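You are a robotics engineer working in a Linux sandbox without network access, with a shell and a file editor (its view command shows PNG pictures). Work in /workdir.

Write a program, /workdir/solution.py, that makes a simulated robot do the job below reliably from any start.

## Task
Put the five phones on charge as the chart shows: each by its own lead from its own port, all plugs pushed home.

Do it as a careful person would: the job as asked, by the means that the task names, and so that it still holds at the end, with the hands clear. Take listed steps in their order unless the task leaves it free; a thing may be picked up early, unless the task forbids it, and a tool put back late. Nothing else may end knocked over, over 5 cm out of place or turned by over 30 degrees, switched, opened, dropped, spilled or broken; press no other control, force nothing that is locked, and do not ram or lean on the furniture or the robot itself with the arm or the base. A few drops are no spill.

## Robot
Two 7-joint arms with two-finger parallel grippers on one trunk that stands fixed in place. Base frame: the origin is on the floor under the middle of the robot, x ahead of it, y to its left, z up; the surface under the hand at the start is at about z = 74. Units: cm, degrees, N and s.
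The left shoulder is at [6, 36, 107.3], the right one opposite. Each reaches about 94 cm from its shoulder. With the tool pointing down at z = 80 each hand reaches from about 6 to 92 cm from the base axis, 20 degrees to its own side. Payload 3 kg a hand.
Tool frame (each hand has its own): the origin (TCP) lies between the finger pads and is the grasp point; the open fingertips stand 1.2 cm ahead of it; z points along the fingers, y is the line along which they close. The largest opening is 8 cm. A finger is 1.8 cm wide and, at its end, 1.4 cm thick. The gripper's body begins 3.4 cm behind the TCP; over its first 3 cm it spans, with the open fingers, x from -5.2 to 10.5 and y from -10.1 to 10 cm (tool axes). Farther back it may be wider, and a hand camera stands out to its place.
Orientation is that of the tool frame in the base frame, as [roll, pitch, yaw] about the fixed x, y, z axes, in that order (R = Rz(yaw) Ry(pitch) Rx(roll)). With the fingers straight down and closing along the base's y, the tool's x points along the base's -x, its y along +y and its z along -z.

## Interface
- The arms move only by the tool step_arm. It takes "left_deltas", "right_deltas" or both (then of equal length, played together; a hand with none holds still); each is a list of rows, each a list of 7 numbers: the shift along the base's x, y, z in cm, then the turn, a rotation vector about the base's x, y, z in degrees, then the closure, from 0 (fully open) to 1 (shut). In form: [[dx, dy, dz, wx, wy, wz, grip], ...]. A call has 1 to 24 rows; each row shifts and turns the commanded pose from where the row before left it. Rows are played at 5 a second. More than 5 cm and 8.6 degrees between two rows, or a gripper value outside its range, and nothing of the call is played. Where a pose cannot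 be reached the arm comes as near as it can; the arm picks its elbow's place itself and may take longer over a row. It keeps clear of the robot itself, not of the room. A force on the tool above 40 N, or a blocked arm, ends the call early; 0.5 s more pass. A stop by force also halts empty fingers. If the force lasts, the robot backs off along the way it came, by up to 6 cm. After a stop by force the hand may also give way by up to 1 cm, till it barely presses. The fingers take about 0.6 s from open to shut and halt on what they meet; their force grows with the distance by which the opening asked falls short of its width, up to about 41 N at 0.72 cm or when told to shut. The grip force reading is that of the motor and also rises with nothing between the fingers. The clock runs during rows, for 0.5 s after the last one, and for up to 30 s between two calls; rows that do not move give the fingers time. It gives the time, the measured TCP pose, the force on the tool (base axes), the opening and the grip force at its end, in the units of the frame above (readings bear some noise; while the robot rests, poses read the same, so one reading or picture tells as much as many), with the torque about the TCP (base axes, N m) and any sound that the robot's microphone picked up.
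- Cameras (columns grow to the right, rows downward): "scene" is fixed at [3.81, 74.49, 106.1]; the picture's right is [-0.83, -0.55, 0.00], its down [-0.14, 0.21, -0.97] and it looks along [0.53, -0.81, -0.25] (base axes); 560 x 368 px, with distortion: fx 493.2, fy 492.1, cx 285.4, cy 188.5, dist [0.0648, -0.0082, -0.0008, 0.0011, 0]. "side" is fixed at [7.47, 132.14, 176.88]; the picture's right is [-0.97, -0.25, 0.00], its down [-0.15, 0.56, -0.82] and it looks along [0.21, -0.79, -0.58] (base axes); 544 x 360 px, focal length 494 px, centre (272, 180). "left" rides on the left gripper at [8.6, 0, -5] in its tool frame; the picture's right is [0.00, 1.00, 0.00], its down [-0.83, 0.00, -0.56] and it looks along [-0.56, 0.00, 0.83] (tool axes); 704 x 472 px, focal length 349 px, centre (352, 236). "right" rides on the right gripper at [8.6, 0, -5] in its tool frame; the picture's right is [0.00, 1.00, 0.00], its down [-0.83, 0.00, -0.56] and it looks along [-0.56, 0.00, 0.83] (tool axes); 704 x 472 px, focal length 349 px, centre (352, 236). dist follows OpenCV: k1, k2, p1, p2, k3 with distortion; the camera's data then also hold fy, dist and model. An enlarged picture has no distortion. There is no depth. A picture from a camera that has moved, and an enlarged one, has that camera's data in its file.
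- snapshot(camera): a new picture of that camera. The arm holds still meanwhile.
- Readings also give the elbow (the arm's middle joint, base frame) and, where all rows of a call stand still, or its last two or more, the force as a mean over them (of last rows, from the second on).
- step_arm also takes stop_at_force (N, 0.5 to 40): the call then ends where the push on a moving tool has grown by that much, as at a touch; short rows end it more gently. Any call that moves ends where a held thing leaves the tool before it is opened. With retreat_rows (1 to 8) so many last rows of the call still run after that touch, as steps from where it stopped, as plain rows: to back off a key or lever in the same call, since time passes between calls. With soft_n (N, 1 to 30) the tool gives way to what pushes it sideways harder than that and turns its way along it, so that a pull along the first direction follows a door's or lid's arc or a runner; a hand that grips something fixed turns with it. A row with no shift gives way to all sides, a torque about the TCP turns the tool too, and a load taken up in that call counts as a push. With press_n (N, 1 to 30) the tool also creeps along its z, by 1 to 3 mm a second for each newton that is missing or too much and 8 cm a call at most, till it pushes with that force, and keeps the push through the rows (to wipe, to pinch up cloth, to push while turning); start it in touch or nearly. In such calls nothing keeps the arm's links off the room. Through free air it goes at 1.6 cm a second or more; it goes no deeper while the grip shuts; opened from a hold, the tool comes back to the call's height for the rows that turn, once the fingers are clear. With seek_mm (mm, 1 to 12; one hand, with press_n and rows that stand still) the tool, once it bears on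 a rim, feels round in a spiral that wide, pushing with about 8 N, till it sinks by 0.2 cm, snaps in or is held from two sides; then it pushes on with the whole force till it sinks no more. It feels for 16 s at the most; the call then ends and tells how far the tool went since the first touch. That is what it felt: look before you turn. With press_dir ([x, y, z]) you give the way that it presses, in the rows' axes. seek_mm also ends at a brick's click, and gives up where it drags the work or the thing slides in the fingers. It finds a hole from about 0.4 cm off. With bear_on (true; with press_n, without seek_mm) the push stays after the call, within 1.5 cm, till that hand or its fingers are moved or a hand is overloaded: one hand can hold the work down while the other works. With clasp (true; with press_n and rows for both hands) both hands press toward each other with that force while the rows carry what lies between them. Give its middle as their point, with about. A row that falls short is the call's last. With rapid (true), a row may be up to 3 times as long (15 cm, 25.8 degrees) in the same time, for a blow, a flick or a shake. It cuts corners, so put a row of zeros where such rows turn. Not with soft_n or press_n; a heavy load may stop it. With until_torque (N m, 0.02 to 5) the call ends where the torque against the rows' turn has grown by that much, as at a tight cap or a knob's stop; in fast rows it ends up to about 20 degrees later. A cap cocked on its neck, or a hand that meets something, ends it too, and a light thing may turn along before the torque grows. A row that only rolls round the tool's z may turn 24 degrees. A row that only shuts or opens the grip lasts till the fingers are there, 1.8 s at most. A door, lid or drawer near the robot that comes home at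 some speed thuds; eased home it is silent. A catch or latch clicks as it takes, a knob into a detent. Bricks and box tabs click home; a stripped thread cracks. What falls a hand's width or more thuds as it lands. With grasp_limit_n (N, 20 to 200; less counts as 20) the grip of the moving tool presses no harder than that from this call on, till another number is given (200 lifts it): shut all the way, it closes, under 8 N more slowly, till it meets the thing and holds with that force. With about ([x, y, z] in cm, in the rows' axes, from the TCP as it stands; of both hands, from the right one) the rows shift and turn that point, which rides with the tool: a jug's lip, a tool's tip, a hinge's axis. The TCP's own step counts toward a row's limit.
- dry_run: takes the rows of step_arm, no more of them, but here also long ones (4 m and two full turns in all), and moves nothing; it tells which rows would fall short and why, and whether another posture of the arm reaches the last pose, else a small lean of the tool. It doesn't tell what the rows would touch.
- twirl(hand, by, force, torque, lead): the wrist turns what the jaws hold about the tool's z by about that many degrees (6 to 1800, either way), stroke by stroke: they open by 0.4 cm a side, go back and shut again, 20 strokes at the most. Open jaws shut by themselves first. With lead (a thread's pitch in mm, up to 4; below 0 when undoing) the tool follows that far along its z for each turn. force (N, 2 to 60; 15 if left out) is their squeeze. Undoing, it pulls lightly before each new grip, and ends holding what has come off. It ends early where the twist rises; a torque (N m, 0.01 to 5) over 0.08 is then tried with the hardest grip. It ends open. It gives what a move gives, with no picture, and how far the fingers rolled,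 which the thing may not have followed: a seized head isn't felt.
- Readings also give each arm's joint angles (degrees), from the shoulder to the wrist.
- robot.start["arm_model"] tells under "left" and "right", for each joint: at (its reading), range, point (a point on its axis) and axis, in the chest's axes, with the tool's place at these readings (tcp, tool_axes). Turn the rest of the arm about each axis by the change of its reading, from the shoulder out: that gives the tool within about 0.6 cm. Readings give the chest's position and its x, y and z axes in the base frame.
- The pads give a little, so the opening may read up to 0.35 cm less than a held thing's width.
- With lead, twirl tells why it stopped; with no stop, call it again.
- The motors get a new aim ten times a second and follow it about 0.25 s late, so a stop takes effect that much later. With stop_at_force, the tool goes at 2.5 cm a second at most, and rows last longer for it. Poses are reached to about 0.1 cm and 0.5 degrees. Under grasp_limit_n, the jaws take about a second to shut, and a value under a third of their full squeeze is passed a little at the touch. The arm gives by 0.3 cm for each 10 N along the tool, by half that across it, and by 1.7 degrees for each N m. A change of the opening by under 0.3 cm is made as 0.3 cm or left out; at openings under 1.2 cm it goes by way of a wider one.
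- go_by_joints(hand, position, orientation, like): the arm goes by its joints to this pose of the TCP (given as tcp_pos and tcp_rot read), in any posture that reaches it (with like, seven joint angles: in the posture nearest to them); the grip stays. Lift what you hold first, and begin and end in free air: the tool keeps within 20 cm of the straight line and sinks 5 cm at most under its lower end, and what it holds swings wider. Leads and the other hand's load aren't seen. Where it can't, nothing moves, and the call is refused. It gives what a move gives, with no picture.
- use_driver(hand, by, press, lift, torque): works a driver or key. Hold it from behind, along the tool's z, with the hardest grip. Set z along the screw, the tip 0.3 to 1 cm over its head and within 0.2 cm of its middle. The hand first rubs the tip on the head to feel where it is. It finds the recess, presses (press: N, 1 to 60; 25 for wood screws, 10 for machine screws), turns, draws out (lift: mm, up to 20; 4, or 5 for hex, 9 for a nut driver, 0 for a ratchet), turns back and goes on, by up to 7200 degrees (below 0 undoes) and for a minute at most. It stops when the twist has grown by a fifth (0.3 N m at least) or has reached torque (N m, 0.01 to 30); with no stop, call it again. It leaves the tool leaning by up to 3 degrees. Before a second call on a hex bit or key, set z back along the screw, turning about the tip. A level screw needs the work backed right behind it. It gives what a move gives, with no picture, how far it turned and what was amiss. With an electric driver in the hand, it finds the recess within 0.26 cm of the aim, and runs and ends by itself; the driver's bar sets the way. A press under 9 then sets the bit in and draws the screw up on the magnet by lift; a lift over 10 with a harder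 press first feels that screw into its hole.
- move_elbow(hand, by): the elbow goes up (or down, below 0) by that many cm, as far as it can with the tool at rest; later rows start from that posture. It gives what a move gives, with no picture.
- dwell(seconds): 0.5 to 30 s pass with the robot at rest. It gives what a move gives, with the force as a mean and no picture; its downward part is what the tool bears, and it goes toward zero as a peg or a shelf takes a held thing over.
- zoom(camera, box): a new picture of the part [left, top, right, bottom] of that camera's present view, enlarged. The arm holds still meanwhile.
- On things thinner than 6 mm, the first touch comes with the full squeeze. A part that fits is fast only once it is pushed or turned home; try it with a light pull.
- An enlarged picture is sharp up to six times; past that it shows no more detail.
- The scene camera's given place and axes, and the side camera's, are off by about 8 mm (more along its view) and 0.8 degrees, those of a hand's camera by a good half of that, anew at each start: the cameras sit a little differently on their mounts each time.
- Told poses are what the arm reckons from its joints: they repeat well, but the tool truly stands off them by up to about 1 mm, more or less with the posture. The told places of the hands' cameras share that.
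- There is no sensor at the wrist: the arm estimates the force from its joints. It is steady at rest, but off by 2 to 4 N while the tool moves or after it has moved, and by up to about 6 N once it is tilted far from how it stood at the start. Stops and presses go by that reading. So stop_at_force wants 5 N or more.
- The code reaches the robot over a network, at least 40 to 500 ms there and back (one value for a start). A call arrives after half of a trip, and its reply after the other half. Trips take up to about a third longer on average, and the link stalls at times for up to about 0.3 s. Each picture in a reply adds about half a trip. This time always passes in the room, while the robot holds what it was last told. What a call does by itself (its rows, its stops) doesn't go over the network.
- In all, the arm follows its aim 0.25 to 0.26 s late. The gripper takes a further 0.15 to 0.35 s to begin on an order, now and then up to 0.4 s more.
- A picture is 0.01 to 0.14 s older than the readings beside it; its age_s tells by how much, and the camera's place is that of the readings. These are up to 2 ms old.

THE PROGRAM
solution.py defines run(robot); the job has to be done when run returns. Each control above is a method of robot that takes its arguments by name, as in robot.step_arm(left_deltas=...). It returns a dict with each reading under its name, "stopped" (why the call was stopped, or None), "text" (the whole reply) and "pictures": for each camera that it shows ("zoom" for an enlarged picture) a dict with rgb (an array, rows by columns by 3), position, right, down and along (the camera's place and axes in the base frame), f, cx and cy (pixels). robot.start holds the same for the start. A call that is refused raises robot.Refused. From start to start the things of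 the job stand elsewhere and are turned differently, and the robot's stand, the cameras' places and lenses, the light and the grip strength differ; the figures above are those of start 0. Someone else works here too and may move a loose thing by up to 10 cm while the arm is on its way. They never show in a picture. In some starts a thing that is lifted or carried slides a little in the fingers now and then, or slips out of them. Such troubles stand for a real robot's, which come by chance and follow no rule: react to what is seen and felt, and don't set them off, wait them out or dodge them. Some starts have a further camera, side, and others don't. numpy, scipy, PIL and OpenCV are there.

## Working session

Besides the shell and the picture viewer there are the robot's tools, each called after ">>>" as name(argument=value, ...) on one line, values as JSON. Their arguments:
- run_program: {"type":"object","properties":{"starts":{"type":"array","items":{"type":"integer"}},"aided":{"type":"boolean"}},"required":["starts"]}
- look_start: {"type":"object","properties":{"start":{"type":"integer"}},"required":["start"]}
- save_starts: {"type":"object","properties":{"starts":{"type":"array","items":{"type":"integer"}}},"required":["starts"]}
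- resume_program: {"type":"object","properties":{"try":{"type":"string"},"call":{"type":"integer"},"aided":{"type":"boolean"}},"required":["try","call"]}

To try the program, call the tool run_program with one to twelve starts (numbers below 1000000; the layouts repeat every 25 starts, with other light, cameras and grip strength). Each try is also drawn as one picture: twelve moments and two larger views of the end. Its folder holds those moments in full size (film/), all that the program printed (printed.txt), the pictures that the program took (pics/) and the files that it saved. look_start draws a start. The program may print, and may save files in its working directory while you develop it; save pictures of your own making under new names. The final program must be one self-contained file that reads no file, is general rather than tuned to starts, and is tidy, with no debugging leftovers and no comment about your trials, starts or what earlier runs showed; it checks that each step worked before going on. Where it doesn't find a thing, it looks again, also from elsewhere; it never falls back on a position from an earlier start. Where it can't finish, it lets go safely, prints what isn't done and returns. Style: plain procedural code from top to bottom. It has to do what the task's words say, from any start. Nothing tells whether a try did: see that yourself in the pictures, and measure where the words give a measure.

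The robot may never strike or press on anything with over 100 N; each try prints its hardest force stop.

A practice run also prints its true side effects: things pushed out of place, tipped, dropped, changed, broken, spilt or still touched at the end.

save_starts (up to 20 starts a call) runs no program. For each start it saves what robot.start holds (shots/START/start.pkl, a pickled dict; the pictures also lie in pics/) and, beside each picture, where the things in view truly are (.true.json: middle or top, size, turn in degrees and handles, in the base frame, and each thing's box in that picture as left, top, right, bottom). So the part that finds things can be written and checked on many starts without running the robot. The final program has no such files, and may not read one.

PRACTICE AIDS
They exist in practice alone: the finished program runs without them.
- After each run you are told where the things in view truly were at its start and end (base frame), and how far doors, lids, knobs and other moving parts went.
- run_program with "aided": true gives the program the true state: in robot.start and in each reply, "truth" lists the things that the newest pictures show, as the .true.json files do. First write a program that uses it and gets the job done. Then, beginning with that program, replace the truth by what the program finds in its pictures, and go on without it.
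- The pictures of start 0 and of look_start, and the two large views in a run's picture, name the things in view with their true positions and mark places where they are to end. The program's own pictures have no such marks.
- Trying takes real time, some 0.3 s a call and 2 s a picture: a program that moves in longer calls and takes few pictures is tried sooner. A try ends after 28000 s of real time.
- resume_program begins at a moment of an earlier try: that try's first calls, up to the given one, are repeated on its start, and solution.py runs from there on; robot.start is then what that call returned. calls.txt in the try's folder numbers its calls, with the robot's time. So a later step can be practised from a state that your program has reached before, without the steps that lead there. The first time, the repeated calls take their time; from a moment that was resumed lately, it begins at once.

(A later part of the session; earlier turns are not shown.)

View /workdir/view/a.png

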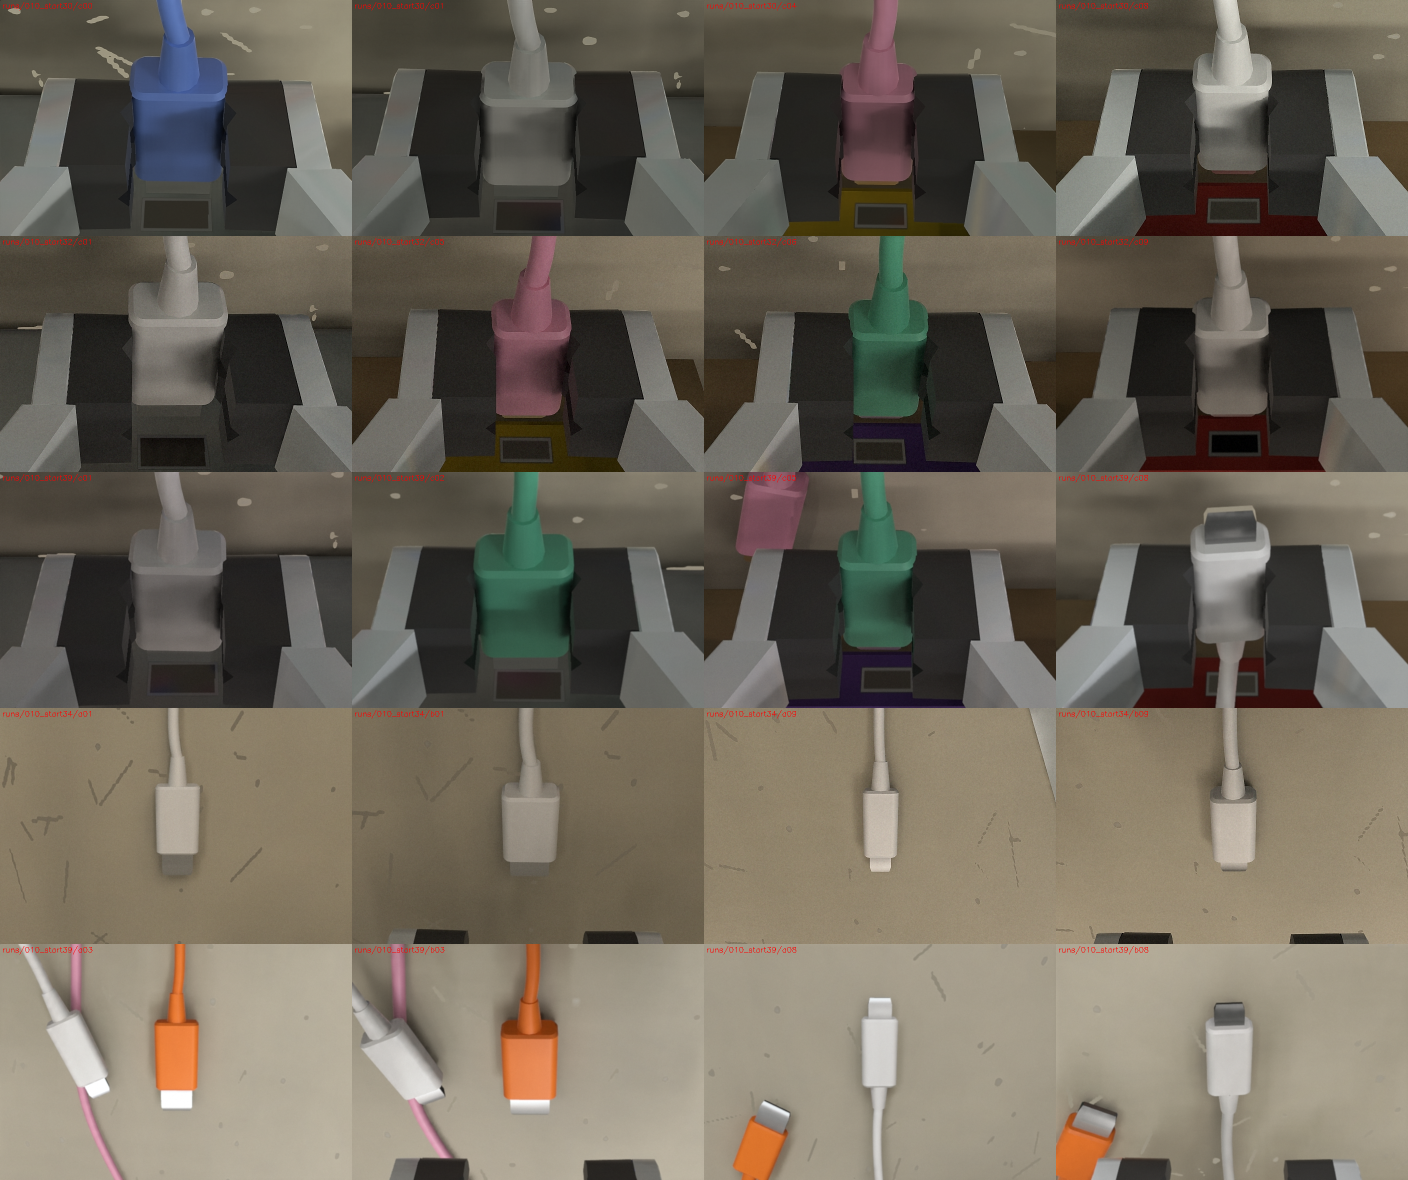

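```bash
cd /workdir && sed -n '1,/^def run/p' exp1.py | sed '$d' > spy.py && cat > exp2.py <<'EOF'
def mkjob(robot):
    spy=Spy(robot)
    job=SimpleNamespace(robot=spy,reading=robot.start,closure={h:0.0 for h in HANDS},mount={h:np.zeros(4) for h in HANDS},table={h:np.ones(3) for h in HANDS},lens={})
    for h in HANDS: job.lens[h]=dict(f=348.7,cx=352.,cy=236.,size=np.array([704.,472.]))
    return job,spy
def run(robot):
    job,spy=mkjob(robot); fx,y0=61.5,10.
    np.set_printoptions(precision=2,suppress=True,linewidth=200)
    el=lambda tag: print(tag,job.reading['right_elbow'],job.reading['right_joint angles'],job.reading['left_elbow'])
    el('start')
    job.reading=spy.move_elbow(hand='right',by=20); el('raised')
    move(job,'right',pose_at([45,-30,105])); el('park')
    job.reading=spy.move_elbow(hand='right',by=20); el('raised')
    picture(job,'left'); t=spy.truth['blue oval plug']; c=np.array(t['centre']); yaw=wrap(t['yaw']-90); h='left'
    g=c-0.2*heading(yaw); job.closure[h]=0.7
    move(job,h,pose_at([g[0],g[1],85],yaw),pose_at([g[0],g[1],76.6],yaw)); move(job,h,pose_at([g[0],g[1],TABLE+1.32],yaw),pace=0.3,stop_at_force=6)
    zg=hand_pose(job,h)[2]; w=set_opening(job,h,0); p=hand_pose(job,h); print(zg,w)
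    pre=pose_at([fx-2.9,y0+14.9,SOCKET_Z+zg-74.4])
    move(job,h,raised(p,82),raised(pre,82)-[2,0,0,0,0,0],pre-[1,0,0,0,0,0],pre,pace=3); move(job,h,pre)
    picture(job,h,pre[:3],4.2); t=spy.last['blue oval plug']; print(t, hand_pose(job,h))
    for oy,oz in [(0,0.4),(0,0.3),(0,0.2),(0,0.1),(0,0),(0,-0.1),(0,-0.2),(0,-0.3),(0.35,0),(0.25,0),(0.15,0),(-0.15,0),(-0.25,0),(-0.35,0)]:
        q=pre+[0,oy,oz,0,0,0]
        move(job,h,q); move(job,h,q); a=hand_pose(job,h)
        play(job,{h:[[0.15,0,0,0,0,0,1.0]]*16},stop_at_force=9)
        b=hand_pose(job,h); print((oy,oz),(a-pre)[:3],(b-pre)[:5],job.reading['left_force'])
        move(job,h,b-[1.0,0,0,0,0,0],pace=0.5)
    move(job,h,pre); move(job,h,pre); picture(job,h,pre[:3],4.2); print(spy.last['blue oval plug'],spy.last.get('teal cased phone'))
    play(job,{h:[[0.15,0,0,0,0,0,1.0]]*24},stop_at_force=27); print(hand_pose(job,h)-pre,job.reading['left_force'],job.reading['stopped'])
    set_opening(job,h,2.0); move(job,h,raised(hand_pose(job,h),90)); picture(job,h); print(spy.last['blue oval plug'])
EOF
sed -i "s/if r.get('stopped') and 'seek_mm' not in k:/if r.get('stopped') and 'seek_mm' not in k and 'as was asked' not in r['stopped']:/" spy.py
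cat src/a_head.py src/b_motion.py src/c_fixed.py spy.py exp2.py > solution.py
```

```text
(no output)
```

>>> resume_program(try="runs/010_start39", call=118, aided=true)

```text
start 39: the program ran to its end; ended at 336 s after 73 calls; force stops 1, the hardest at 40 N; side effects: none; picture: runs/011_start39/film.png
truly, at the start (base frame, cm): blue charging lead middle [52.7, -3.3, 74.2]; blue flat plug middle [48.9, -29.2, 74.4], turned 172.0 degrees; blue oval plug middle [56.2, 22.6, 74.4], turned -8.0 degrees; pink charging lead middle [49.3, 9.2, 74.3]; pink flat plug middle [45.1, 34.8, 74.4], turned 12.0 degrees; pink oval plug middle [57.1, -15.6, 74.4], turned -158.0 degrees; white charging lead middle [41.3, 11.4, 74.3]; white flat plug middle [42.5, -14.8, 74.5], turned 179.0 degrees; white oval plug middle [40.4, 37.6, 74.4], turned 2.0 degrees; orange charging lead middle [42.1, -2.2, 74.2]; orange flat plug middle [43.4, 24.0, 74.4], turned -3.0 degrees; orange oval plug middle [41.0, -28.2, 74.4], turned 178.0 degrees; green charging lead middle [37.1, -3.9, 74.2]; green flat plug middle [36.7, 22.4, 74.4], turned 1.0 degrees; green oval plug middle [37.6, -30.1, 74.4], turned -179.0 degrees; purple cased phone middle [68.8, -18.3, 77.2], turned -90.0 degrees
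truly, at the end (base frame, cm): blue charging lead middle [52.6, 12.8, 75.1]; blue flat plug middle [60.3, 14.7, 77.2], turned -90.0 degrees; blue oval plug middle [60.2, 25.0, 77.1], turned 90.0 degrees; pink charging lead middle [49.7, -3.1, 74.7]; pink flat plug middle [60.3, 11.1, 77.2], turned -90.0 degrees; pink oval plug middle [59.5, -20.9, 74.4], turned -105.0 degrees; white charging lead middle [50.1, 6.2, 75.8]; white flat plug middle [60.3, 7.5, 77.2], turned -90.0 degrees; white oval plug middle [46.1, 22.5, 74.5], turned -159.0 degrees; orange charging lead middle [46.0, -8.4, 75.0]; orange flat plug middle [42.9, 16.9, 74.4], turned -4.0 degrees; orange oval plug middle [59.9, -26.7, 77.2], turned -89.0 degrees; green charging lead middle [47.3, -10.1, 75.4]; green flat plug middle [60.0, 0.3, 77.3], turned -89.0 degrees; green oval plug middle [59.7, -18.8, 77.4], turned -89.0 degrees; teal cased phone middle [68.8, 25.0, 77.2], turned -90.0 degrees
start [26.4, -32.8, 132.59] [2.8, 25.0, 15.7, 92.3, 3.7, 96.0, 18.1] [24.99, 34.79, 133.9]
raised [26.4, -32.8, 132.59] [2.8, 25.0, 15.7, 92.3, 3.7, 96.0, 18.1] [24.99, 34.79, 133.9]
park [-0.48, -34.2, 139.28] [-2.2, -26.0, 10.4, 148.2, 5.6, 57.5, 4.2] [25.02, 34.81, 133.8]
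raised [-0.4, -34.2, 139.3] [-2.3, -25.8, 10.5, 147.9, 5.4, 57.7, 4.3] [25.0, 34.81, 133.91]
75.32 1.19
{'name': 'blue oval plug', 'centre': [58.8, 24.9, 77.2], 'size': [1.3, 0.8, 4.0], 'yaw': 90.0, 'tilt': 90, 'foot_top_z': [76.8, 77.6]} [58.58 24.94 78.07  0.1  -0.    0.2 ]
(0, 0.4) [0.01 0.02 0.41] [ 0.73  0.06  0.39  0.1  -0.4 ] [-0.2, 1.9, 1.1]
(0, 0.3) [-0.02 -0.01  0.31] [ 0.71  0.01  0.25  0.   -0.1 ] [0.7, -0.9, 0.5]
(0, 0.2) [ 0.03 -0.04  0.11] [ 0.92 -0.03  0.11  0.   -0.7 ] [0.7, 0.6, -1.3]
(0, 0.1) [0.03 0.04 0.14] [ 0.97 -0.03  0.04  0.   -0.4 ] [0.4, 0.9, -1.2]
(0, 0) [-0.05 -0.01  0.01] [ 0.3  -0.08  0.01  0.   -0.  ] [1.1, 1.1, -0.6]
(0, -0.1) [-0.02  0.   -0.08] [ 0.53 -0.02 -0.1   0.1  -0.  ] [1.1, 1.2, 1.5]
(0, -0.2) [-0.05  0.02 -0.21] [ 0.42  0.03 -0.12 -0.3   0.1 ] [-0.7, 0.7, 1.8]
(0, -0.3) [-0.07 -0.04 -0.37] [ 0.76 -0.01 -0.39 -0.3  -0.1 ] [0.2, 0.4, -1.5]
(0.35, 0) [0.07 0.27 0.01] [ 0.74  0.29 -0.03  0.2  -0.1 ] [0.5, 1.6, -0.2]
(0.25, 0) [-0.03  0.23 -0.05] [ 0.76  0.29 -0.07  0.2  -0.4 ] [1.0, 0.3, 0.4]
(0.15, 0) [-0.01  0.09  0.05] [ 0.86  0.08 -0.07  0.2  -0.1 ] [-0.9, 0.6, -1.0]
(-0.15, 0) [ 0.   -0.11  0.02] [ 0.73 -0.17 -0.04  0.1   0.1 ] [1.9, 0.7, 0.2]
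(-0.25, 0) [ 0.09 -0.23 -0.04] [ 0.74 -0.21  0.   -0.3  -0.1 ] [-0.4, 1.6, -0.4]
(-0.35, 0) [ 0.03 -0.36 -0.02] [ 0.73 -0.4  -0.02 -0.1  -0.  ] [-1.0, 2.4, 1.5]
{'name': 'blue oval plug', 'centre': [58.8, 24.9, 77.2], 'size': [1.3, 0.8, 4.0], 'yaw': 90.0, 'tilt': 91, 'foot_top_z': [76.7, 77.6]} {'name': 'teal cased phone', 'centre': [68.8, 25.0, 77.2], 'size': [7.0, 14.6, 1.4], 'yaw': -90.0, 'tilt': 0, 'foot_top_z': [76.5, 77.9]}
      heard snap 333.4
[ 2.01  0.05 -0.2   0.1  -0.6   0.1 ] [1.2, 0.9, -1.1] stopped in row 22 (left hand): the force on the tool changed by as much as was asked; the commanded pose now lies on the row's line, as far along as the tool got
{'name': 'blue oval plug', 'centre': [60.2, 25.0, 77.1], 'size': [1.3, 0.8, 4.0], 'yaw': 90.0, 'tilt': 93, 'foot_top_z': [76.6, 77.6]}
```

```bash
cd /workdir && cat > src/d_leads.py <<'EOF'


# ---------------------------------------------------------------- leads on the table

def fixture_boxes(job):
    """The phones, their racks and the charger, as (lowest corner, highest corner)."""
    boxes = []
    for x, y, _ in job.phones.values():
        boxes.append(([x, y - 3.5, SOCKET_Z - 0.7], [x + 15, y + 3.5, PHONE_TOP]))
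        boxes.append(([x + 1.4, y - 4.6, TABLE], [x + 15, y + 4.6, PHONE_TOP]))
    low, high = job.ports.min(0), job.ports.max(0)
    boxes.append(([low[0], low[1] - 2.6, TABLE], [high[0] + 12, high[1] + 2.6, CHARGER_TOP]))
    boxes.append(([low[0] + 1, low[1] - 6, TABLE], [high[0] + 12, high[1] + 6, TABLE + 0.6]))
    return np.array(boxes)


def seated_box(job, end, tail):
    """The room that a plug takes up in its socket, with so many cm behind its body."""
    size = PLUGS[end[1]]
    half = np.array([0.0, size["width"], size["height"]]) / 2
    return np.array([job.sockets[end] - half - [BODY + tail, 0, 0], job.sockets[end] + half])


def hidden_by(pic, boxes):
    """Mask of the pixels that show the hand's own fingers or one of the boxes."""
    hidden = np.zeros(pic["rgb"].shape[:2], np.uint8)
    hidden[max(int(pic["cy"] + 0.27 * pic["f"]), 0):] = 1
    for low, high in boxes:
        corners = np.array(np.meshgrid(*zip(low - 0.25, high + 0.25))).reshape(3, -1).T
        corners = np.clip(project(pic, corners), -1e4, 1e4).astype(np.int32)
        cv2.fillConvexPoly(hidden, cv2.convexHull(corners), 1)
    return hidden


def lead_shares(tone):
    shares = {lead: hue_share(tone, wanted) for lead, wanted in LEAD_TONES.items() if lead != "white"}
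    tint = np.hypot(tone[..., 1] - LEAD_TONES["white"][1], tone[..., 2] - LEAD_TONES["white"][2])
    shares["white"] = np.nan_to_num(ramp(tone[..., 0], 0.04, 0.24) * ramp(tint, 0.24, 0.16))
    return shares


def table_edge(pic, front):
    """x of the table's near edge, from a picture taken above it."""
    xs = front + np.arange(-36.0, -15.0, 0.1)
    strip = sample(pic["rgb"], project(pic, grid_points(xs, pic["position"][1] + np.arange(-16.0, 16.0, 0.2), TABLE)))
    tone = tones(strip, pic["table"]) * [0.4, 1, 1]
    jump = np.median(np.nan_to_num(np.linalg.norm(tone[6:] - tone[:-6], axis=2)), axis=1)
    return float(xs[3 + np.argmax(jump)] if jump.max() > 0.1 else xs[0])


def top_view(job, pics, low, high, step):
    """Map of a part of the table: for each lead, how much of its colour each cell shows."""
    xs, ys = np.arange(low[0], high[0], step), np.arange(low[1], high[1], step)
    points = grid_points(xs, ys, TABLE + 0.6)
    boxes = list(fixture_boxes(job)) + [seated_box(job, end, 0.3) for end in job.seated]
    tone = np.full(points.shape, np.nan, np.float32)
    nearest = np.full(points.shape[:2], np.inf)
    for pic in pics:
        pixels = project(pic, points)
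        seen = (sample(hidden_by(pic, boxes), pixels) < 0.01) & (points[..., 0] > job.edge + 0.3)
        if seen.sum() < 100:
            continue
        rgb = sample(cv2.GaussianBlur(pic["rgb"].astype(np.float32), (0, 0), pic["f"] / 700), pixels)
        closest = distance_transform_edt(~seen, return_distances=False, return_indices=True)
        coarse = cv2.resize(rgb[tuple(closest)], None, fx=step / 0.3, fy=step / 0.3, interpolation=cv2.INTER_AREA)
        table = cv2.medianBlur(np.pad(coarse, ((11, 11), (11, 11), (0, 0)), "reflect").astype(np.uint8), 23)
        table = cv2.resize(cv2.blur(table.astype(np.float32), (3, 3))[11:-11, 11:-11], seen.shape[::-1])
        aside = np.where(seen, np.abs(points[..., 1] - pic["position"][1]), np.inf)
        tone[aside < nearest] = tones(rgb, table + 0.5)[aside < nearest]
        nearest = np.minimum(nearest, aside)
    return SimpleNamespace(points=points, step=step, shares=lead_shares(tone), seen=np.isfinite(nearest))


def read_map(view, layer, points):
    cells = (np.asarray(points)[..., :2] - view.points[0, 0, :2]) / view.step
    return np.nan_to_num(sample(layer, cells[..., ::-1]))


def laid_out(place, yaw, along, across):
    """Grid of points about place, with rows along the heading yaw and columns across it."""
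    return place + np.asarray(along)[:, None, None] * heading(yaw) + np.asarray(across)[:, None] * heading(yaw + 90)


def plug_template(width, step):
    """Weights for a plug seen from above: its body and tail count for it, a cable past its nose against."""
    fine = step / 4
    along, across = np.meshgrid(np.arange(-3.2, 3.2, fine) + fine / 2, np.arange(-1.0, 1.0, fine) + fine / 2,
                                indexing="ij")
    half = np.select([along > 2.2, along > BODY / 2, along > -BODY / 2, along > -2.1], [0.22, 0, width / 2, 0.28], 0.15)
    weights = ((np.abs(across) < half) * np.where(along > 2.2, -1, 1)).astype(np.float32)
    return cv2.resize(weights, None, fx=0.25, fy=0.25, interpolation=cv2.INTER_AREA) * step ** 2


def fit_plug(view, lead, near):
    """The plug outline that best matches the lead's colour about a point."""
    own = view.shares[lead]
    covered = np.max([share for name, share in view.shares.items() if name != lead], axis=0)
    value = np.where(view.seen, 2 * own - 1 + 0.8 * (1 - own) * ramp(covered, 0.4, 0.8), 0.0)
    along, across = np.arange(-4.4, 4.4, view.step), np.arange(-1.8, 1.8, view.step)
    best = SimpleNamespace(score=-np.inf, yaw=0.0)
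    for turns, widths in ((np.arange(0, 360, 10), (0.85, 1.3, 1.6)), (np.arange(-8, 9), np.arange(0.8, 1.81, 0.1))):
        templates = [plug_template(width, view.step) for width in widths]
        for yaw in best.yaw + turns:
            points = laid_out(near, yaw, along, across)
            patch = read_map(view, value, points)
            for width, template in zip(widths, templates):
                _, score, _, (j, i) = cv2.minMaxLoc(cv2.matchTemplate(patch, template, cv2.TM_CCORR))
                if score > best.score:
                    place = (points[i, j] + points[i + template.shape[0] - 1, j + template.shape[1] - 1]) / 2
                    best = SimpleNamespace(lead=lead, score=score, place=place, yaw=wrap(yaw), width=width)
    return best


def find_plugs(view):
    """The loose plugs in a map, the clearest first."""
    plugs = []
    for lead, share in view.shares.items():
        thick = cv2.GaussianBlur(share.astype(np.float32), (0, 0), 0.45 / view.step)
        own = []
        for _ in range(5):
            peak = view.points[np.unravel_index(thick.argmax(), thick.shape)]
            if thick.max() < 0.48:
                break
            plug = fit_plug(view, lead, peak)
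            thick[np.linalg.norm(view.points - peak, axis=2) < 2.0] = 0
            if plug.score > PLUG_SCORE and all(np.linalg.norm(plug.place - other.place) > 2.0 for other in own):
                own.append(plug)
        plugs += own
    return sorted(plugs, key=lambda plug: -plug.score)
EOF
sed -i 's/from scipy.ndimage import map_coordinates/from scipy.ndimage import distance_transform_edt/; s/^BODY = 2.4/BODY = 2.4\nPLUG_SCORE = 1.7/' src/a_head.py
cat > an4.py <<'EOF'
for f in ('a_head','b_motion','c_fixed','d_leads'): exec(open(f'src/{f}.py').read())
import glob,pickle,time,sys
np.set_printoptions(precision=2,suppress=True,linewidth=200)
L=lambda f: pickle.load(open(f,'rb'))
SY={('blue','flat'):4.7,('pink','flat'):1.1,('white','flat'):-2.5,('orange','flat'):-6.1,('green','flat'):-9.7,('blue','oval'):14.9,('white','oval'):23.3,('pink','oval'):-19.9,('green','oval'):-28.3,('orange','oval'):-36.7}
def mk(fx,y0,done=()):
    S={k:np.array([fx,y0+y,77.2]) for k,y in SY.items()}
    return SimpleNamespace(sockets=S,phones={k:v for k,v in S.items() if k[1]=='oval'},ports=np.array([v for k,v in S.items() if k[1]=='flat']),seated={k:1 for k in done},edge=fx-28.5)
def draw(view,plugs):
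    C=dict(blue=(255,80,0),pink=(200,120,255),white=(255,255,255),orange=(0,140,255),green=(60,220,0))
    im=np.zeros(view.seen.shape+(3,)); im[~view.seen]=60
    for k,s in view.shares.items(): im+=s[...,None]*C[k]
    im=np.clip(im,0,255).astype(np.uint8)
    for p in plugs:
        q=laid_out(p.place,p.yaw,[-1.2,1.2],[-p.width/2,p.width/2]).reshape(4,3)[[0,1,3,2]]
        c=lambda q:((q[...,:2]-view.points[0,0,:2])/view.step)[...,::-1].round().astype(np.int32)
        cv2.polylines(im,[c(q)],True,(0,0,255),1); cv2.line(im,tuple(map(int,c(p.place))),tuple(map(int,c(p.place+2.5*heading(p.yaw)))),(0,0,255),1)
    return im[::-1,::-1].copy()
def compare(plugs,T,tag,done=(),fx=0):
    out=[];used=set();errs=[]
    for n,t in T.items():
        if 'plug' not in n or tuple(n.split()[:2]) in done: continue
        m=[(np.linalg.norm(p.place[:2]-t['centre'][:2]),i) for i,p in enumerate(plugs) if p.lead==n.split()[0]]
        if not m or min(m)[0]>1.5: out.append(f"MISS {n} x{t['centre'][0]-fx:.1f} z{t['centre'][2]}"); continue
        d,i=min(m); p=plugs[i]; used.add(i); dy=wrap(p.yaw-t['yaw']-90); w=PLUGS[n.split()[1]]['width']
        errs.append([d,abs(dy),p.width-w,p.score])
        if d>0.6 or abs(dy)>8 or abs(p.width-w)>0.25 or p.score<2.3: out.append(f"{n} d{d:.1f} a{dy:.0f} w{p.width:.1f} s{p.score:.1f} x{t['centre'][0]-fx:.1f}")
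    out+=[f"EXTRA {p.lead} s{p.score:.1f} w{p.width:.1f} x{p.place[0]-fx:.1f} y{p.place[1]:.0f}" for i,p in enumerate(plugs) if i not in used]
    if out: print(tag,'; '.join(out))
    return errs
if __name__=='__main__':
    ims=[];E=[];t0=time.time();n=0
    for D in sorted(glob.glob('runs/010_start*')):
        for f in sorted(glob.glob(D+'/o*_left.pkl'))[:8:2]:
            l,r=L(f),L(f.replace('_left','_right')); fx,y0=l['fx'],l['y0']; job=mk(fx,y0,l['done'])
            if 'o00' in f: print(D,table_edge(l,fx)-fx,table_edge(r,fx)-fx)
            v=top_view(job,[l,r],[fx-30,y0-60],[fx+2,y0+48],0.1); P=find_plugs(v); n+=1
            E+=compare(P,{**l['truth'],**r['truth']},f[-20:-9],l['done'],fx)
            if 'o04' in f: ims.append(draw(v,P))
    E=np.array(E); print(np.percentile(E,[1,10,50,90,99],axis=0),(time.time()-t0)/n)
    cv2.imwrite('view/a.png',np.vstack(ims))
EOF
python3 an4.py
```

```text
runs/010_start30 -17.499999999999737 -16.89999999999973
start30/o06 white oval plug d0.7 a1 w1.0 s3.2 x-17.3
runs/010_start32 -20.199999999999775 -29.299999999999905
start32/o00 white oval plug d0.8 a2 w1.2 s3.3 x-17.1
start32/o02 white oval plug d0.7 a2 w1.2 s3.4 x-16.8
start32/o04 white oval plug d0.8 a3 w1.2 s3.3 x-16.8
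start32/o06 white oval plug d0.7 a3 w1.2 s3.4 x-16.8
runs/010_start34 -29.199999999999903 -16.599999999999724
start34/o06 EXTRA blue s2.0 w0.8 x-7.3 y18
runs/010_start39 -29.299999999999905 -24.69999999999984
start39/o00 white oval plug d0.7 a2 w1.2 s3.2 x-21.1
start39/o02 blue oval plug d0.2 a177 w1.4 s3.5 x-4.7; white oval plug d0.8 a3 w1.2 s3.1 x-20.9
start39/o04 blue oval plug d0.2 a179 w1.4 s3.4 x-4.7; white oval plug d0.5 a177 w1.2 s3.7 x-15.1; EXTRA orange s2.5 w1.6 x-18.1 y24
start39/o06 blue oval plug d0.2 a177 w1.4 s3.4 x-4.7; white oval plug d0.2 a179 w1.2 s3.5 x-15.5; EXTRA orange s2.7 w1.6 x-18.1 y24
[[  0.07   0.    -0.2    2.79]
 [  0.1    0.    -0.1    3.21]
 [  0.25   1.     0.1    3.61]
 [  0.48   3.     0.1    4.08]
 [  0.82 178.78   0.19   4.63]] 1.1140619963407516
```

View /workdir/view/a.png

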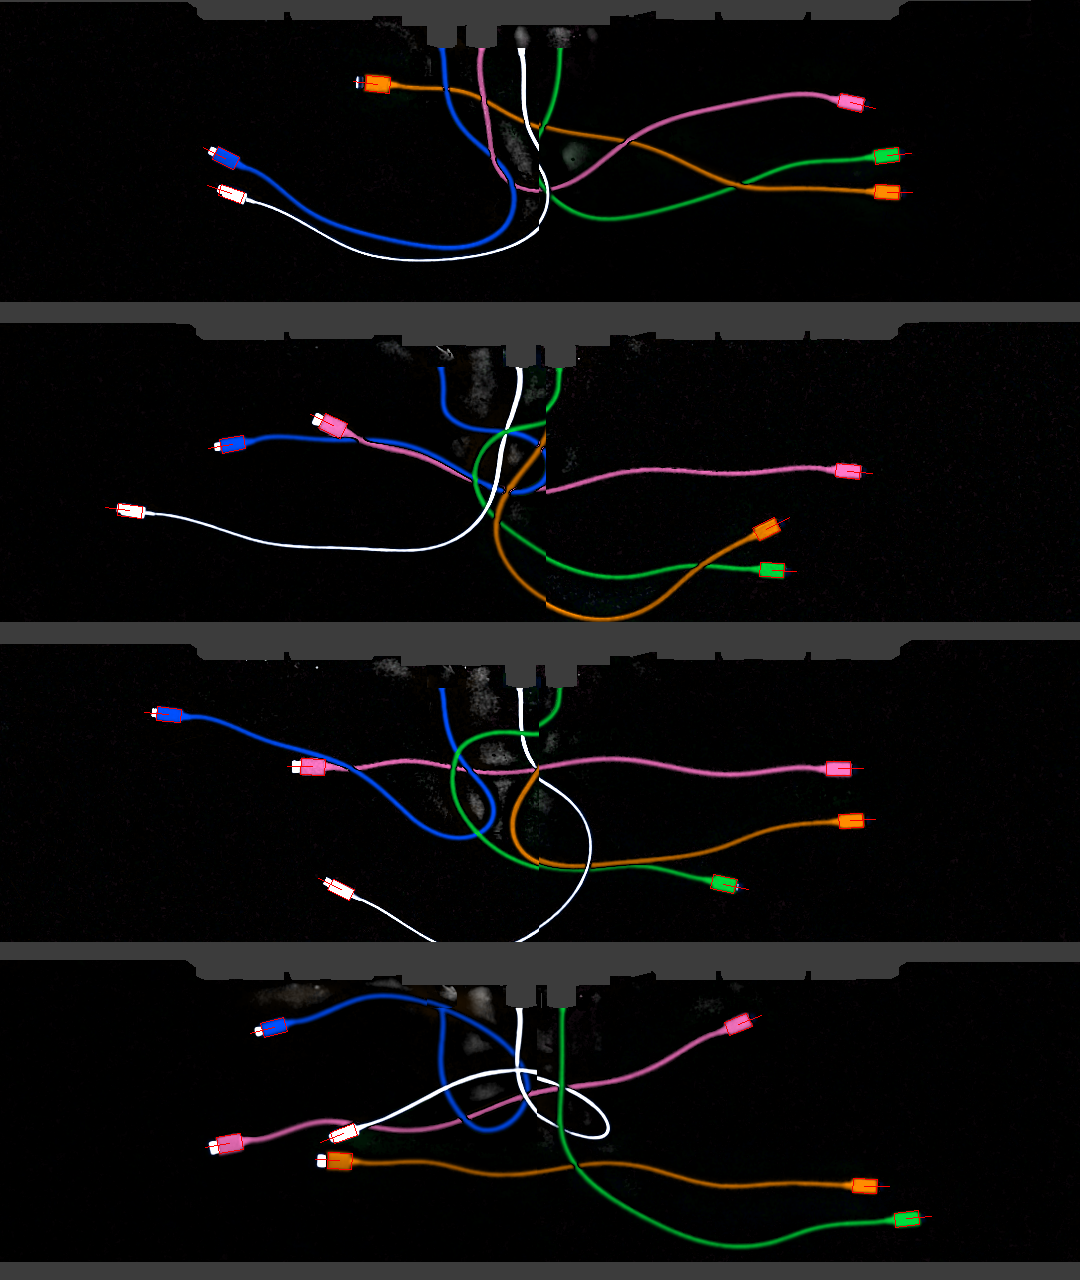

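```bash
cd /workdir && python3 - <<'EOF'
s=open('src/d_leads.py').read()
old=s[s.index('    tone = tones(strip'):s.index('def top_view')]
new='''    tone = median_filter(np.median(np.nan_to_num(tones(strip, pic["table"])), axis=1), (31, 1)) * [0.4, 1, 1]
    jump = np.linalg.norm(tone[6:] - tone[:-6], axis=1)
    steps = np.nonzero(jump > max(0.1, 0.4 * jump.max()))[0]
    return float(xs[steps.max()] + 0.1 if len(steps) else xs[0])


'''
open('src/d_leads.py','w').write(s.replace(old,new))
EOF
sed -i 's/import distance_transform_edt/import distance_transform_edt, median_filter/' src/a_head.py
cat > an5.py <<'EOF'
exec(open('an4.py').read().split("if __name__")[0])
for D in sorted(glob.glob('runs/007_start*')):
    fx,y0=[float(v) for v in open(D+'/printed.txt').read().split()[1:3]]
    o=[]
    for h in HANDS:
        p=L(f'{D}/over_{h}.pkl'); p['table']=table_colour(p); o.append(round(table_edge(p,fx)-fx,1))
    for n in ('white_oval','white_flat'):
        try: p=L(f'{D}/plugz_{n}_plug.pkl')
        except: continue
        t=[t for t in p['reading']['truth'] if t['name']==n.replace('_',' ')+' plug']
        if not t: continue
        u,v=project(p,t[0]['centre']).astype(int); im=p['rgb'].astype(np.float32)
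        o.append(tones(np.median(im[v-20:v+20,u-20:u+20].reshape(-1,3),0),np.median(im[v-150:v+150,u-150:u+150].reshape(-1,3),0)))
    print(D[9:],*o)
ims=[];E=[];t0=time.time();n=0
for D in sorted(glob.glob('runs/010_start*')):
    for f in sorted(glob.glob(D+'/a*.pkl')):
        p=L(f); job=mk(p['fx'],p['y0']); t=p['truth'].get(p['name'])
        if t is None: print('no truth',f); continue
        c=np.array(t['centre']); v=top_view(job,[p],c-6,c+6,0.05); q=fit_plug(v,p['name'].split()[0],np.array([c[0]+.3,c[1]-.2,74.6])); n+=1
        d=q.place-c; a=q.yaw; E.append([d@heading(a)-(0.1 if 'oval' in p['name'] else 0),d@heading(a+90),wrap(2*(a-t['yaw']-90))/2,q.width-PLUGS[p['name'].split()[1]]['width'],q.score])
        if 'white' in p['name'] or np.abs(E[-1][:2]).max()>0.17: print(f[-14:-4],p['name'],np.array(E[-1])); 
        if 'white' in p['name']: ims.append(draw(v,[q]))
print(np.mean(E,0),np.std(E,0),(time.time()-t0)/n)
from mont import mont
cv2.imwrite('view/a.png',mont(ims,4,1))
EOF
python3 an5.py
```

```text
start101 -29.1 -29.0 [ 0.32 -0.03  0.1 ] [ 0.34 -0.03  0.11]
start1015 -31.7 -31.7 [ 0.3  -0.08  0.15] [ 0.34 -0.04  0.12]
start1121 -28.6 -30.0 [ 0.25 -0.02  0.11] [ 0.32 -0.03  0.11]
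start1224 -32.1 -31.5 [ 0.32 -0.05  0.14] [ 0.33 -0.08  0.16]
start202 -31.4 -31.2 [ 0.28 -0.07  0.15] [ 0.33 -0.05  0.13]
start303 -29.0 -29.8 [ 0.33 -0.05  0.13] [ 0.35 -0.04  0.12]
start404 -29.0 -28.7 [ 0.3  -0.04  0.14] [ 0.33 -0.04  0.13]
start506 -28.9 -29.4 [ 0.3  -0.03  0.14] [ 0.32 -0.03  0.13]
start608 -29.2 -28.9 [ 0.29 -0.1   0.16] [ 0.36 -0.03  0.13]
start710 -29.2 -29.0 [ 0.22 -0.04  0.12] [ 0.29 -0.07  0.13]
start812 -28.4 -29.3 [ 0.23 -0.04  0.14] [ 0.1  -0.02  0.08]
start913 -29.5 -28.4 [ 0.33 -0.04  0.11] [ 0.32 -0.03  0.12]
tart30/a01 white flat plug [ 0.01 -0.06  2.   -0.1   4.59]
tart30/a02 green flat plug [-0.11  0.27  0.   -0.    4.47]
tart30/a03 pink flat plug [-0.06  0.22 -2.   -0.    4.62]
tart30/a08 white oval plug [-0.11  0.27  1.   -0.1   3.58]
tart32/a00 blue flat plug [-0.19  0.1   3.   -0.    4.95]
tart32/a01 white flat plug [-0.15  0.09  1.   -0.    4.65]
tart32/a02 green flat plug [-0.18 -0.    0.   -0.    4.51]
tart32/a03 orange flat plug [-0.21 -0.01 -2.   -0.    4.3 ]
tart32/a06 green oval plug [-0.18  0.07  2.    0.    4.24]
tart32/a09 white oval plug [ 0.03 -0.01  2.   -0.1   3.7 ]
tart34/a01 white flat plug [-0.24  0.1   2.   -0.1   4.54]
tart34/a05 pink oval plug [-0.24  0.06 -1.   -0.    4.22]
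tart34/a06 green oval plug [-0.23  0.03  0.   -0.    4.18]
tart34/a07 orange oval plug [-0.23  0.09  0.    0.    4.18]
tart34/a09 white oval plug [ 0.04  0.02  1.   -0.1   3.66]
tart39/a01 white flat plug [-0.18  0.02  1.    0.    4.65]
tart39/a05 green oval plug [-0.19  0.15  1.   -0.    4.17]
tart39/a06 orange oval plug [-0.24  0.13  0.   -0.    4.15]
tart39/a08 white oval plug [ 0.18 -0.03 -2.   -0.1   3.69]
[-0.1   0.04  0.13 -0.02  4.33] [0.1  0.09 1.4  0.04 0.35] 0.23141667717381528
```

View /workdir/view/a.png

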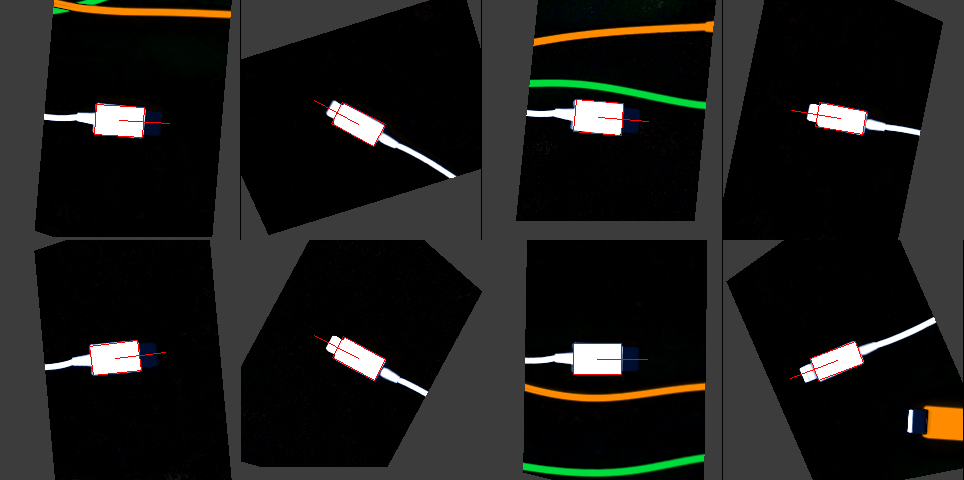

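```bash
cd /workdir && python3 pk.py view/a.png 2 0.7 runs/007_start101/chart_left.pkl runs/007_start1121/chart_left.pkl; python3 - <<'EOF'
import pickle,glob,numpy as np
for D in sorted(glob.glob('/workdir/runs/007_start*'))[:4]:
    fx,y0=[float(v) for v in open(D+'/printed.txt').read().split()[1:3]]
    p=pickle.load(open(D+'/chart_left.pkl','rb'))
    print(p['position']-[fx,y0,0],[(t['name'],np.round(np.array(t['centre'])-[fx,y0,0],1),t['size'],t['tilt']) for t in p['reading']['truth'] if 'phone' not in t['name'] and 'plug' not in t['name'] and 'lead' not in t['name']])
for s in range(0,25,3):
    st=pickle.load(open(f'/workdir/shots/{s}/start.pkl','rb')); print(s,st['left_tcp_pos'],st['right_tcp_pos'],st['left_tcp_rot'],st['left_elbow'],st['right_elbow'])
EOF
```

```text
[-17.68  -2.95 102.63] []
[-17.6   -2.99 102.78] []
[-17.64  -2.9  102.67] []
[-17.56  -2.91 102.74] []
0 [55.53, 18.72, 104.87] [50.46, -26.72, 105.75] [180.0, 0.0, 180.0] [12.39, 33.61, 139.21] [5.61, -35.3, 139.9]
3 [55.88, 32.21, 103.34] [61.72, -20.88, 103.38] [180.0, 0.0, -179.9] [11.11, 35.4, 139.49] [17.69, -33.11, 137.7]
6 [51.64, 24.53, 104.66] [48.98, -20.4, 107.58] [-180.0, 0.0, -180.0] [7.5, 34.91, 139.91] [5.01, -34.8, 139.9]
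9 [46.88, 32.57, 104.19] [64.35, -14.62, 107.15] [180.0, 0.0, 180.0] [1.79, 35.08, 139.69] [20.2, -31.2, 136.3]
12 [59.3, 19.99, 100.65] [53.88, -26.83, 100.94] [-179.9, 0.1, -179.9] [16.89, 32.99, 138.0] [10.89, -34.78, 139.6]
15 [53.77, 9.84, 104.94] [48.04, -41.66, 108.58] [-180.0, 0.0, -180.0] [13.6, 31.9, 138.8] [1.8, -35.41, 139.71]
18 [56.12, 18.22, 104.64] [58.12, -20.98, 101.21] [179.9, 0.0, 179.8] [13.1, 33.4, 139.1] [15.49, -33.4, 138.48]
21 [60.3, 13.12, 110.65] [48.72, -21.18, 108.67] [-180.0, -0.1, 180.0] [16.59, 31.8, 137.9] [4.18, -35.1, 139.91]
24 [53.91, 31.66, 107.91] [51.69, -16.58, 100.16] [-180.0, 0.0, -180.0] [7.59, 35.31, 139.9] [11.71, -33.42, 139.4]
```

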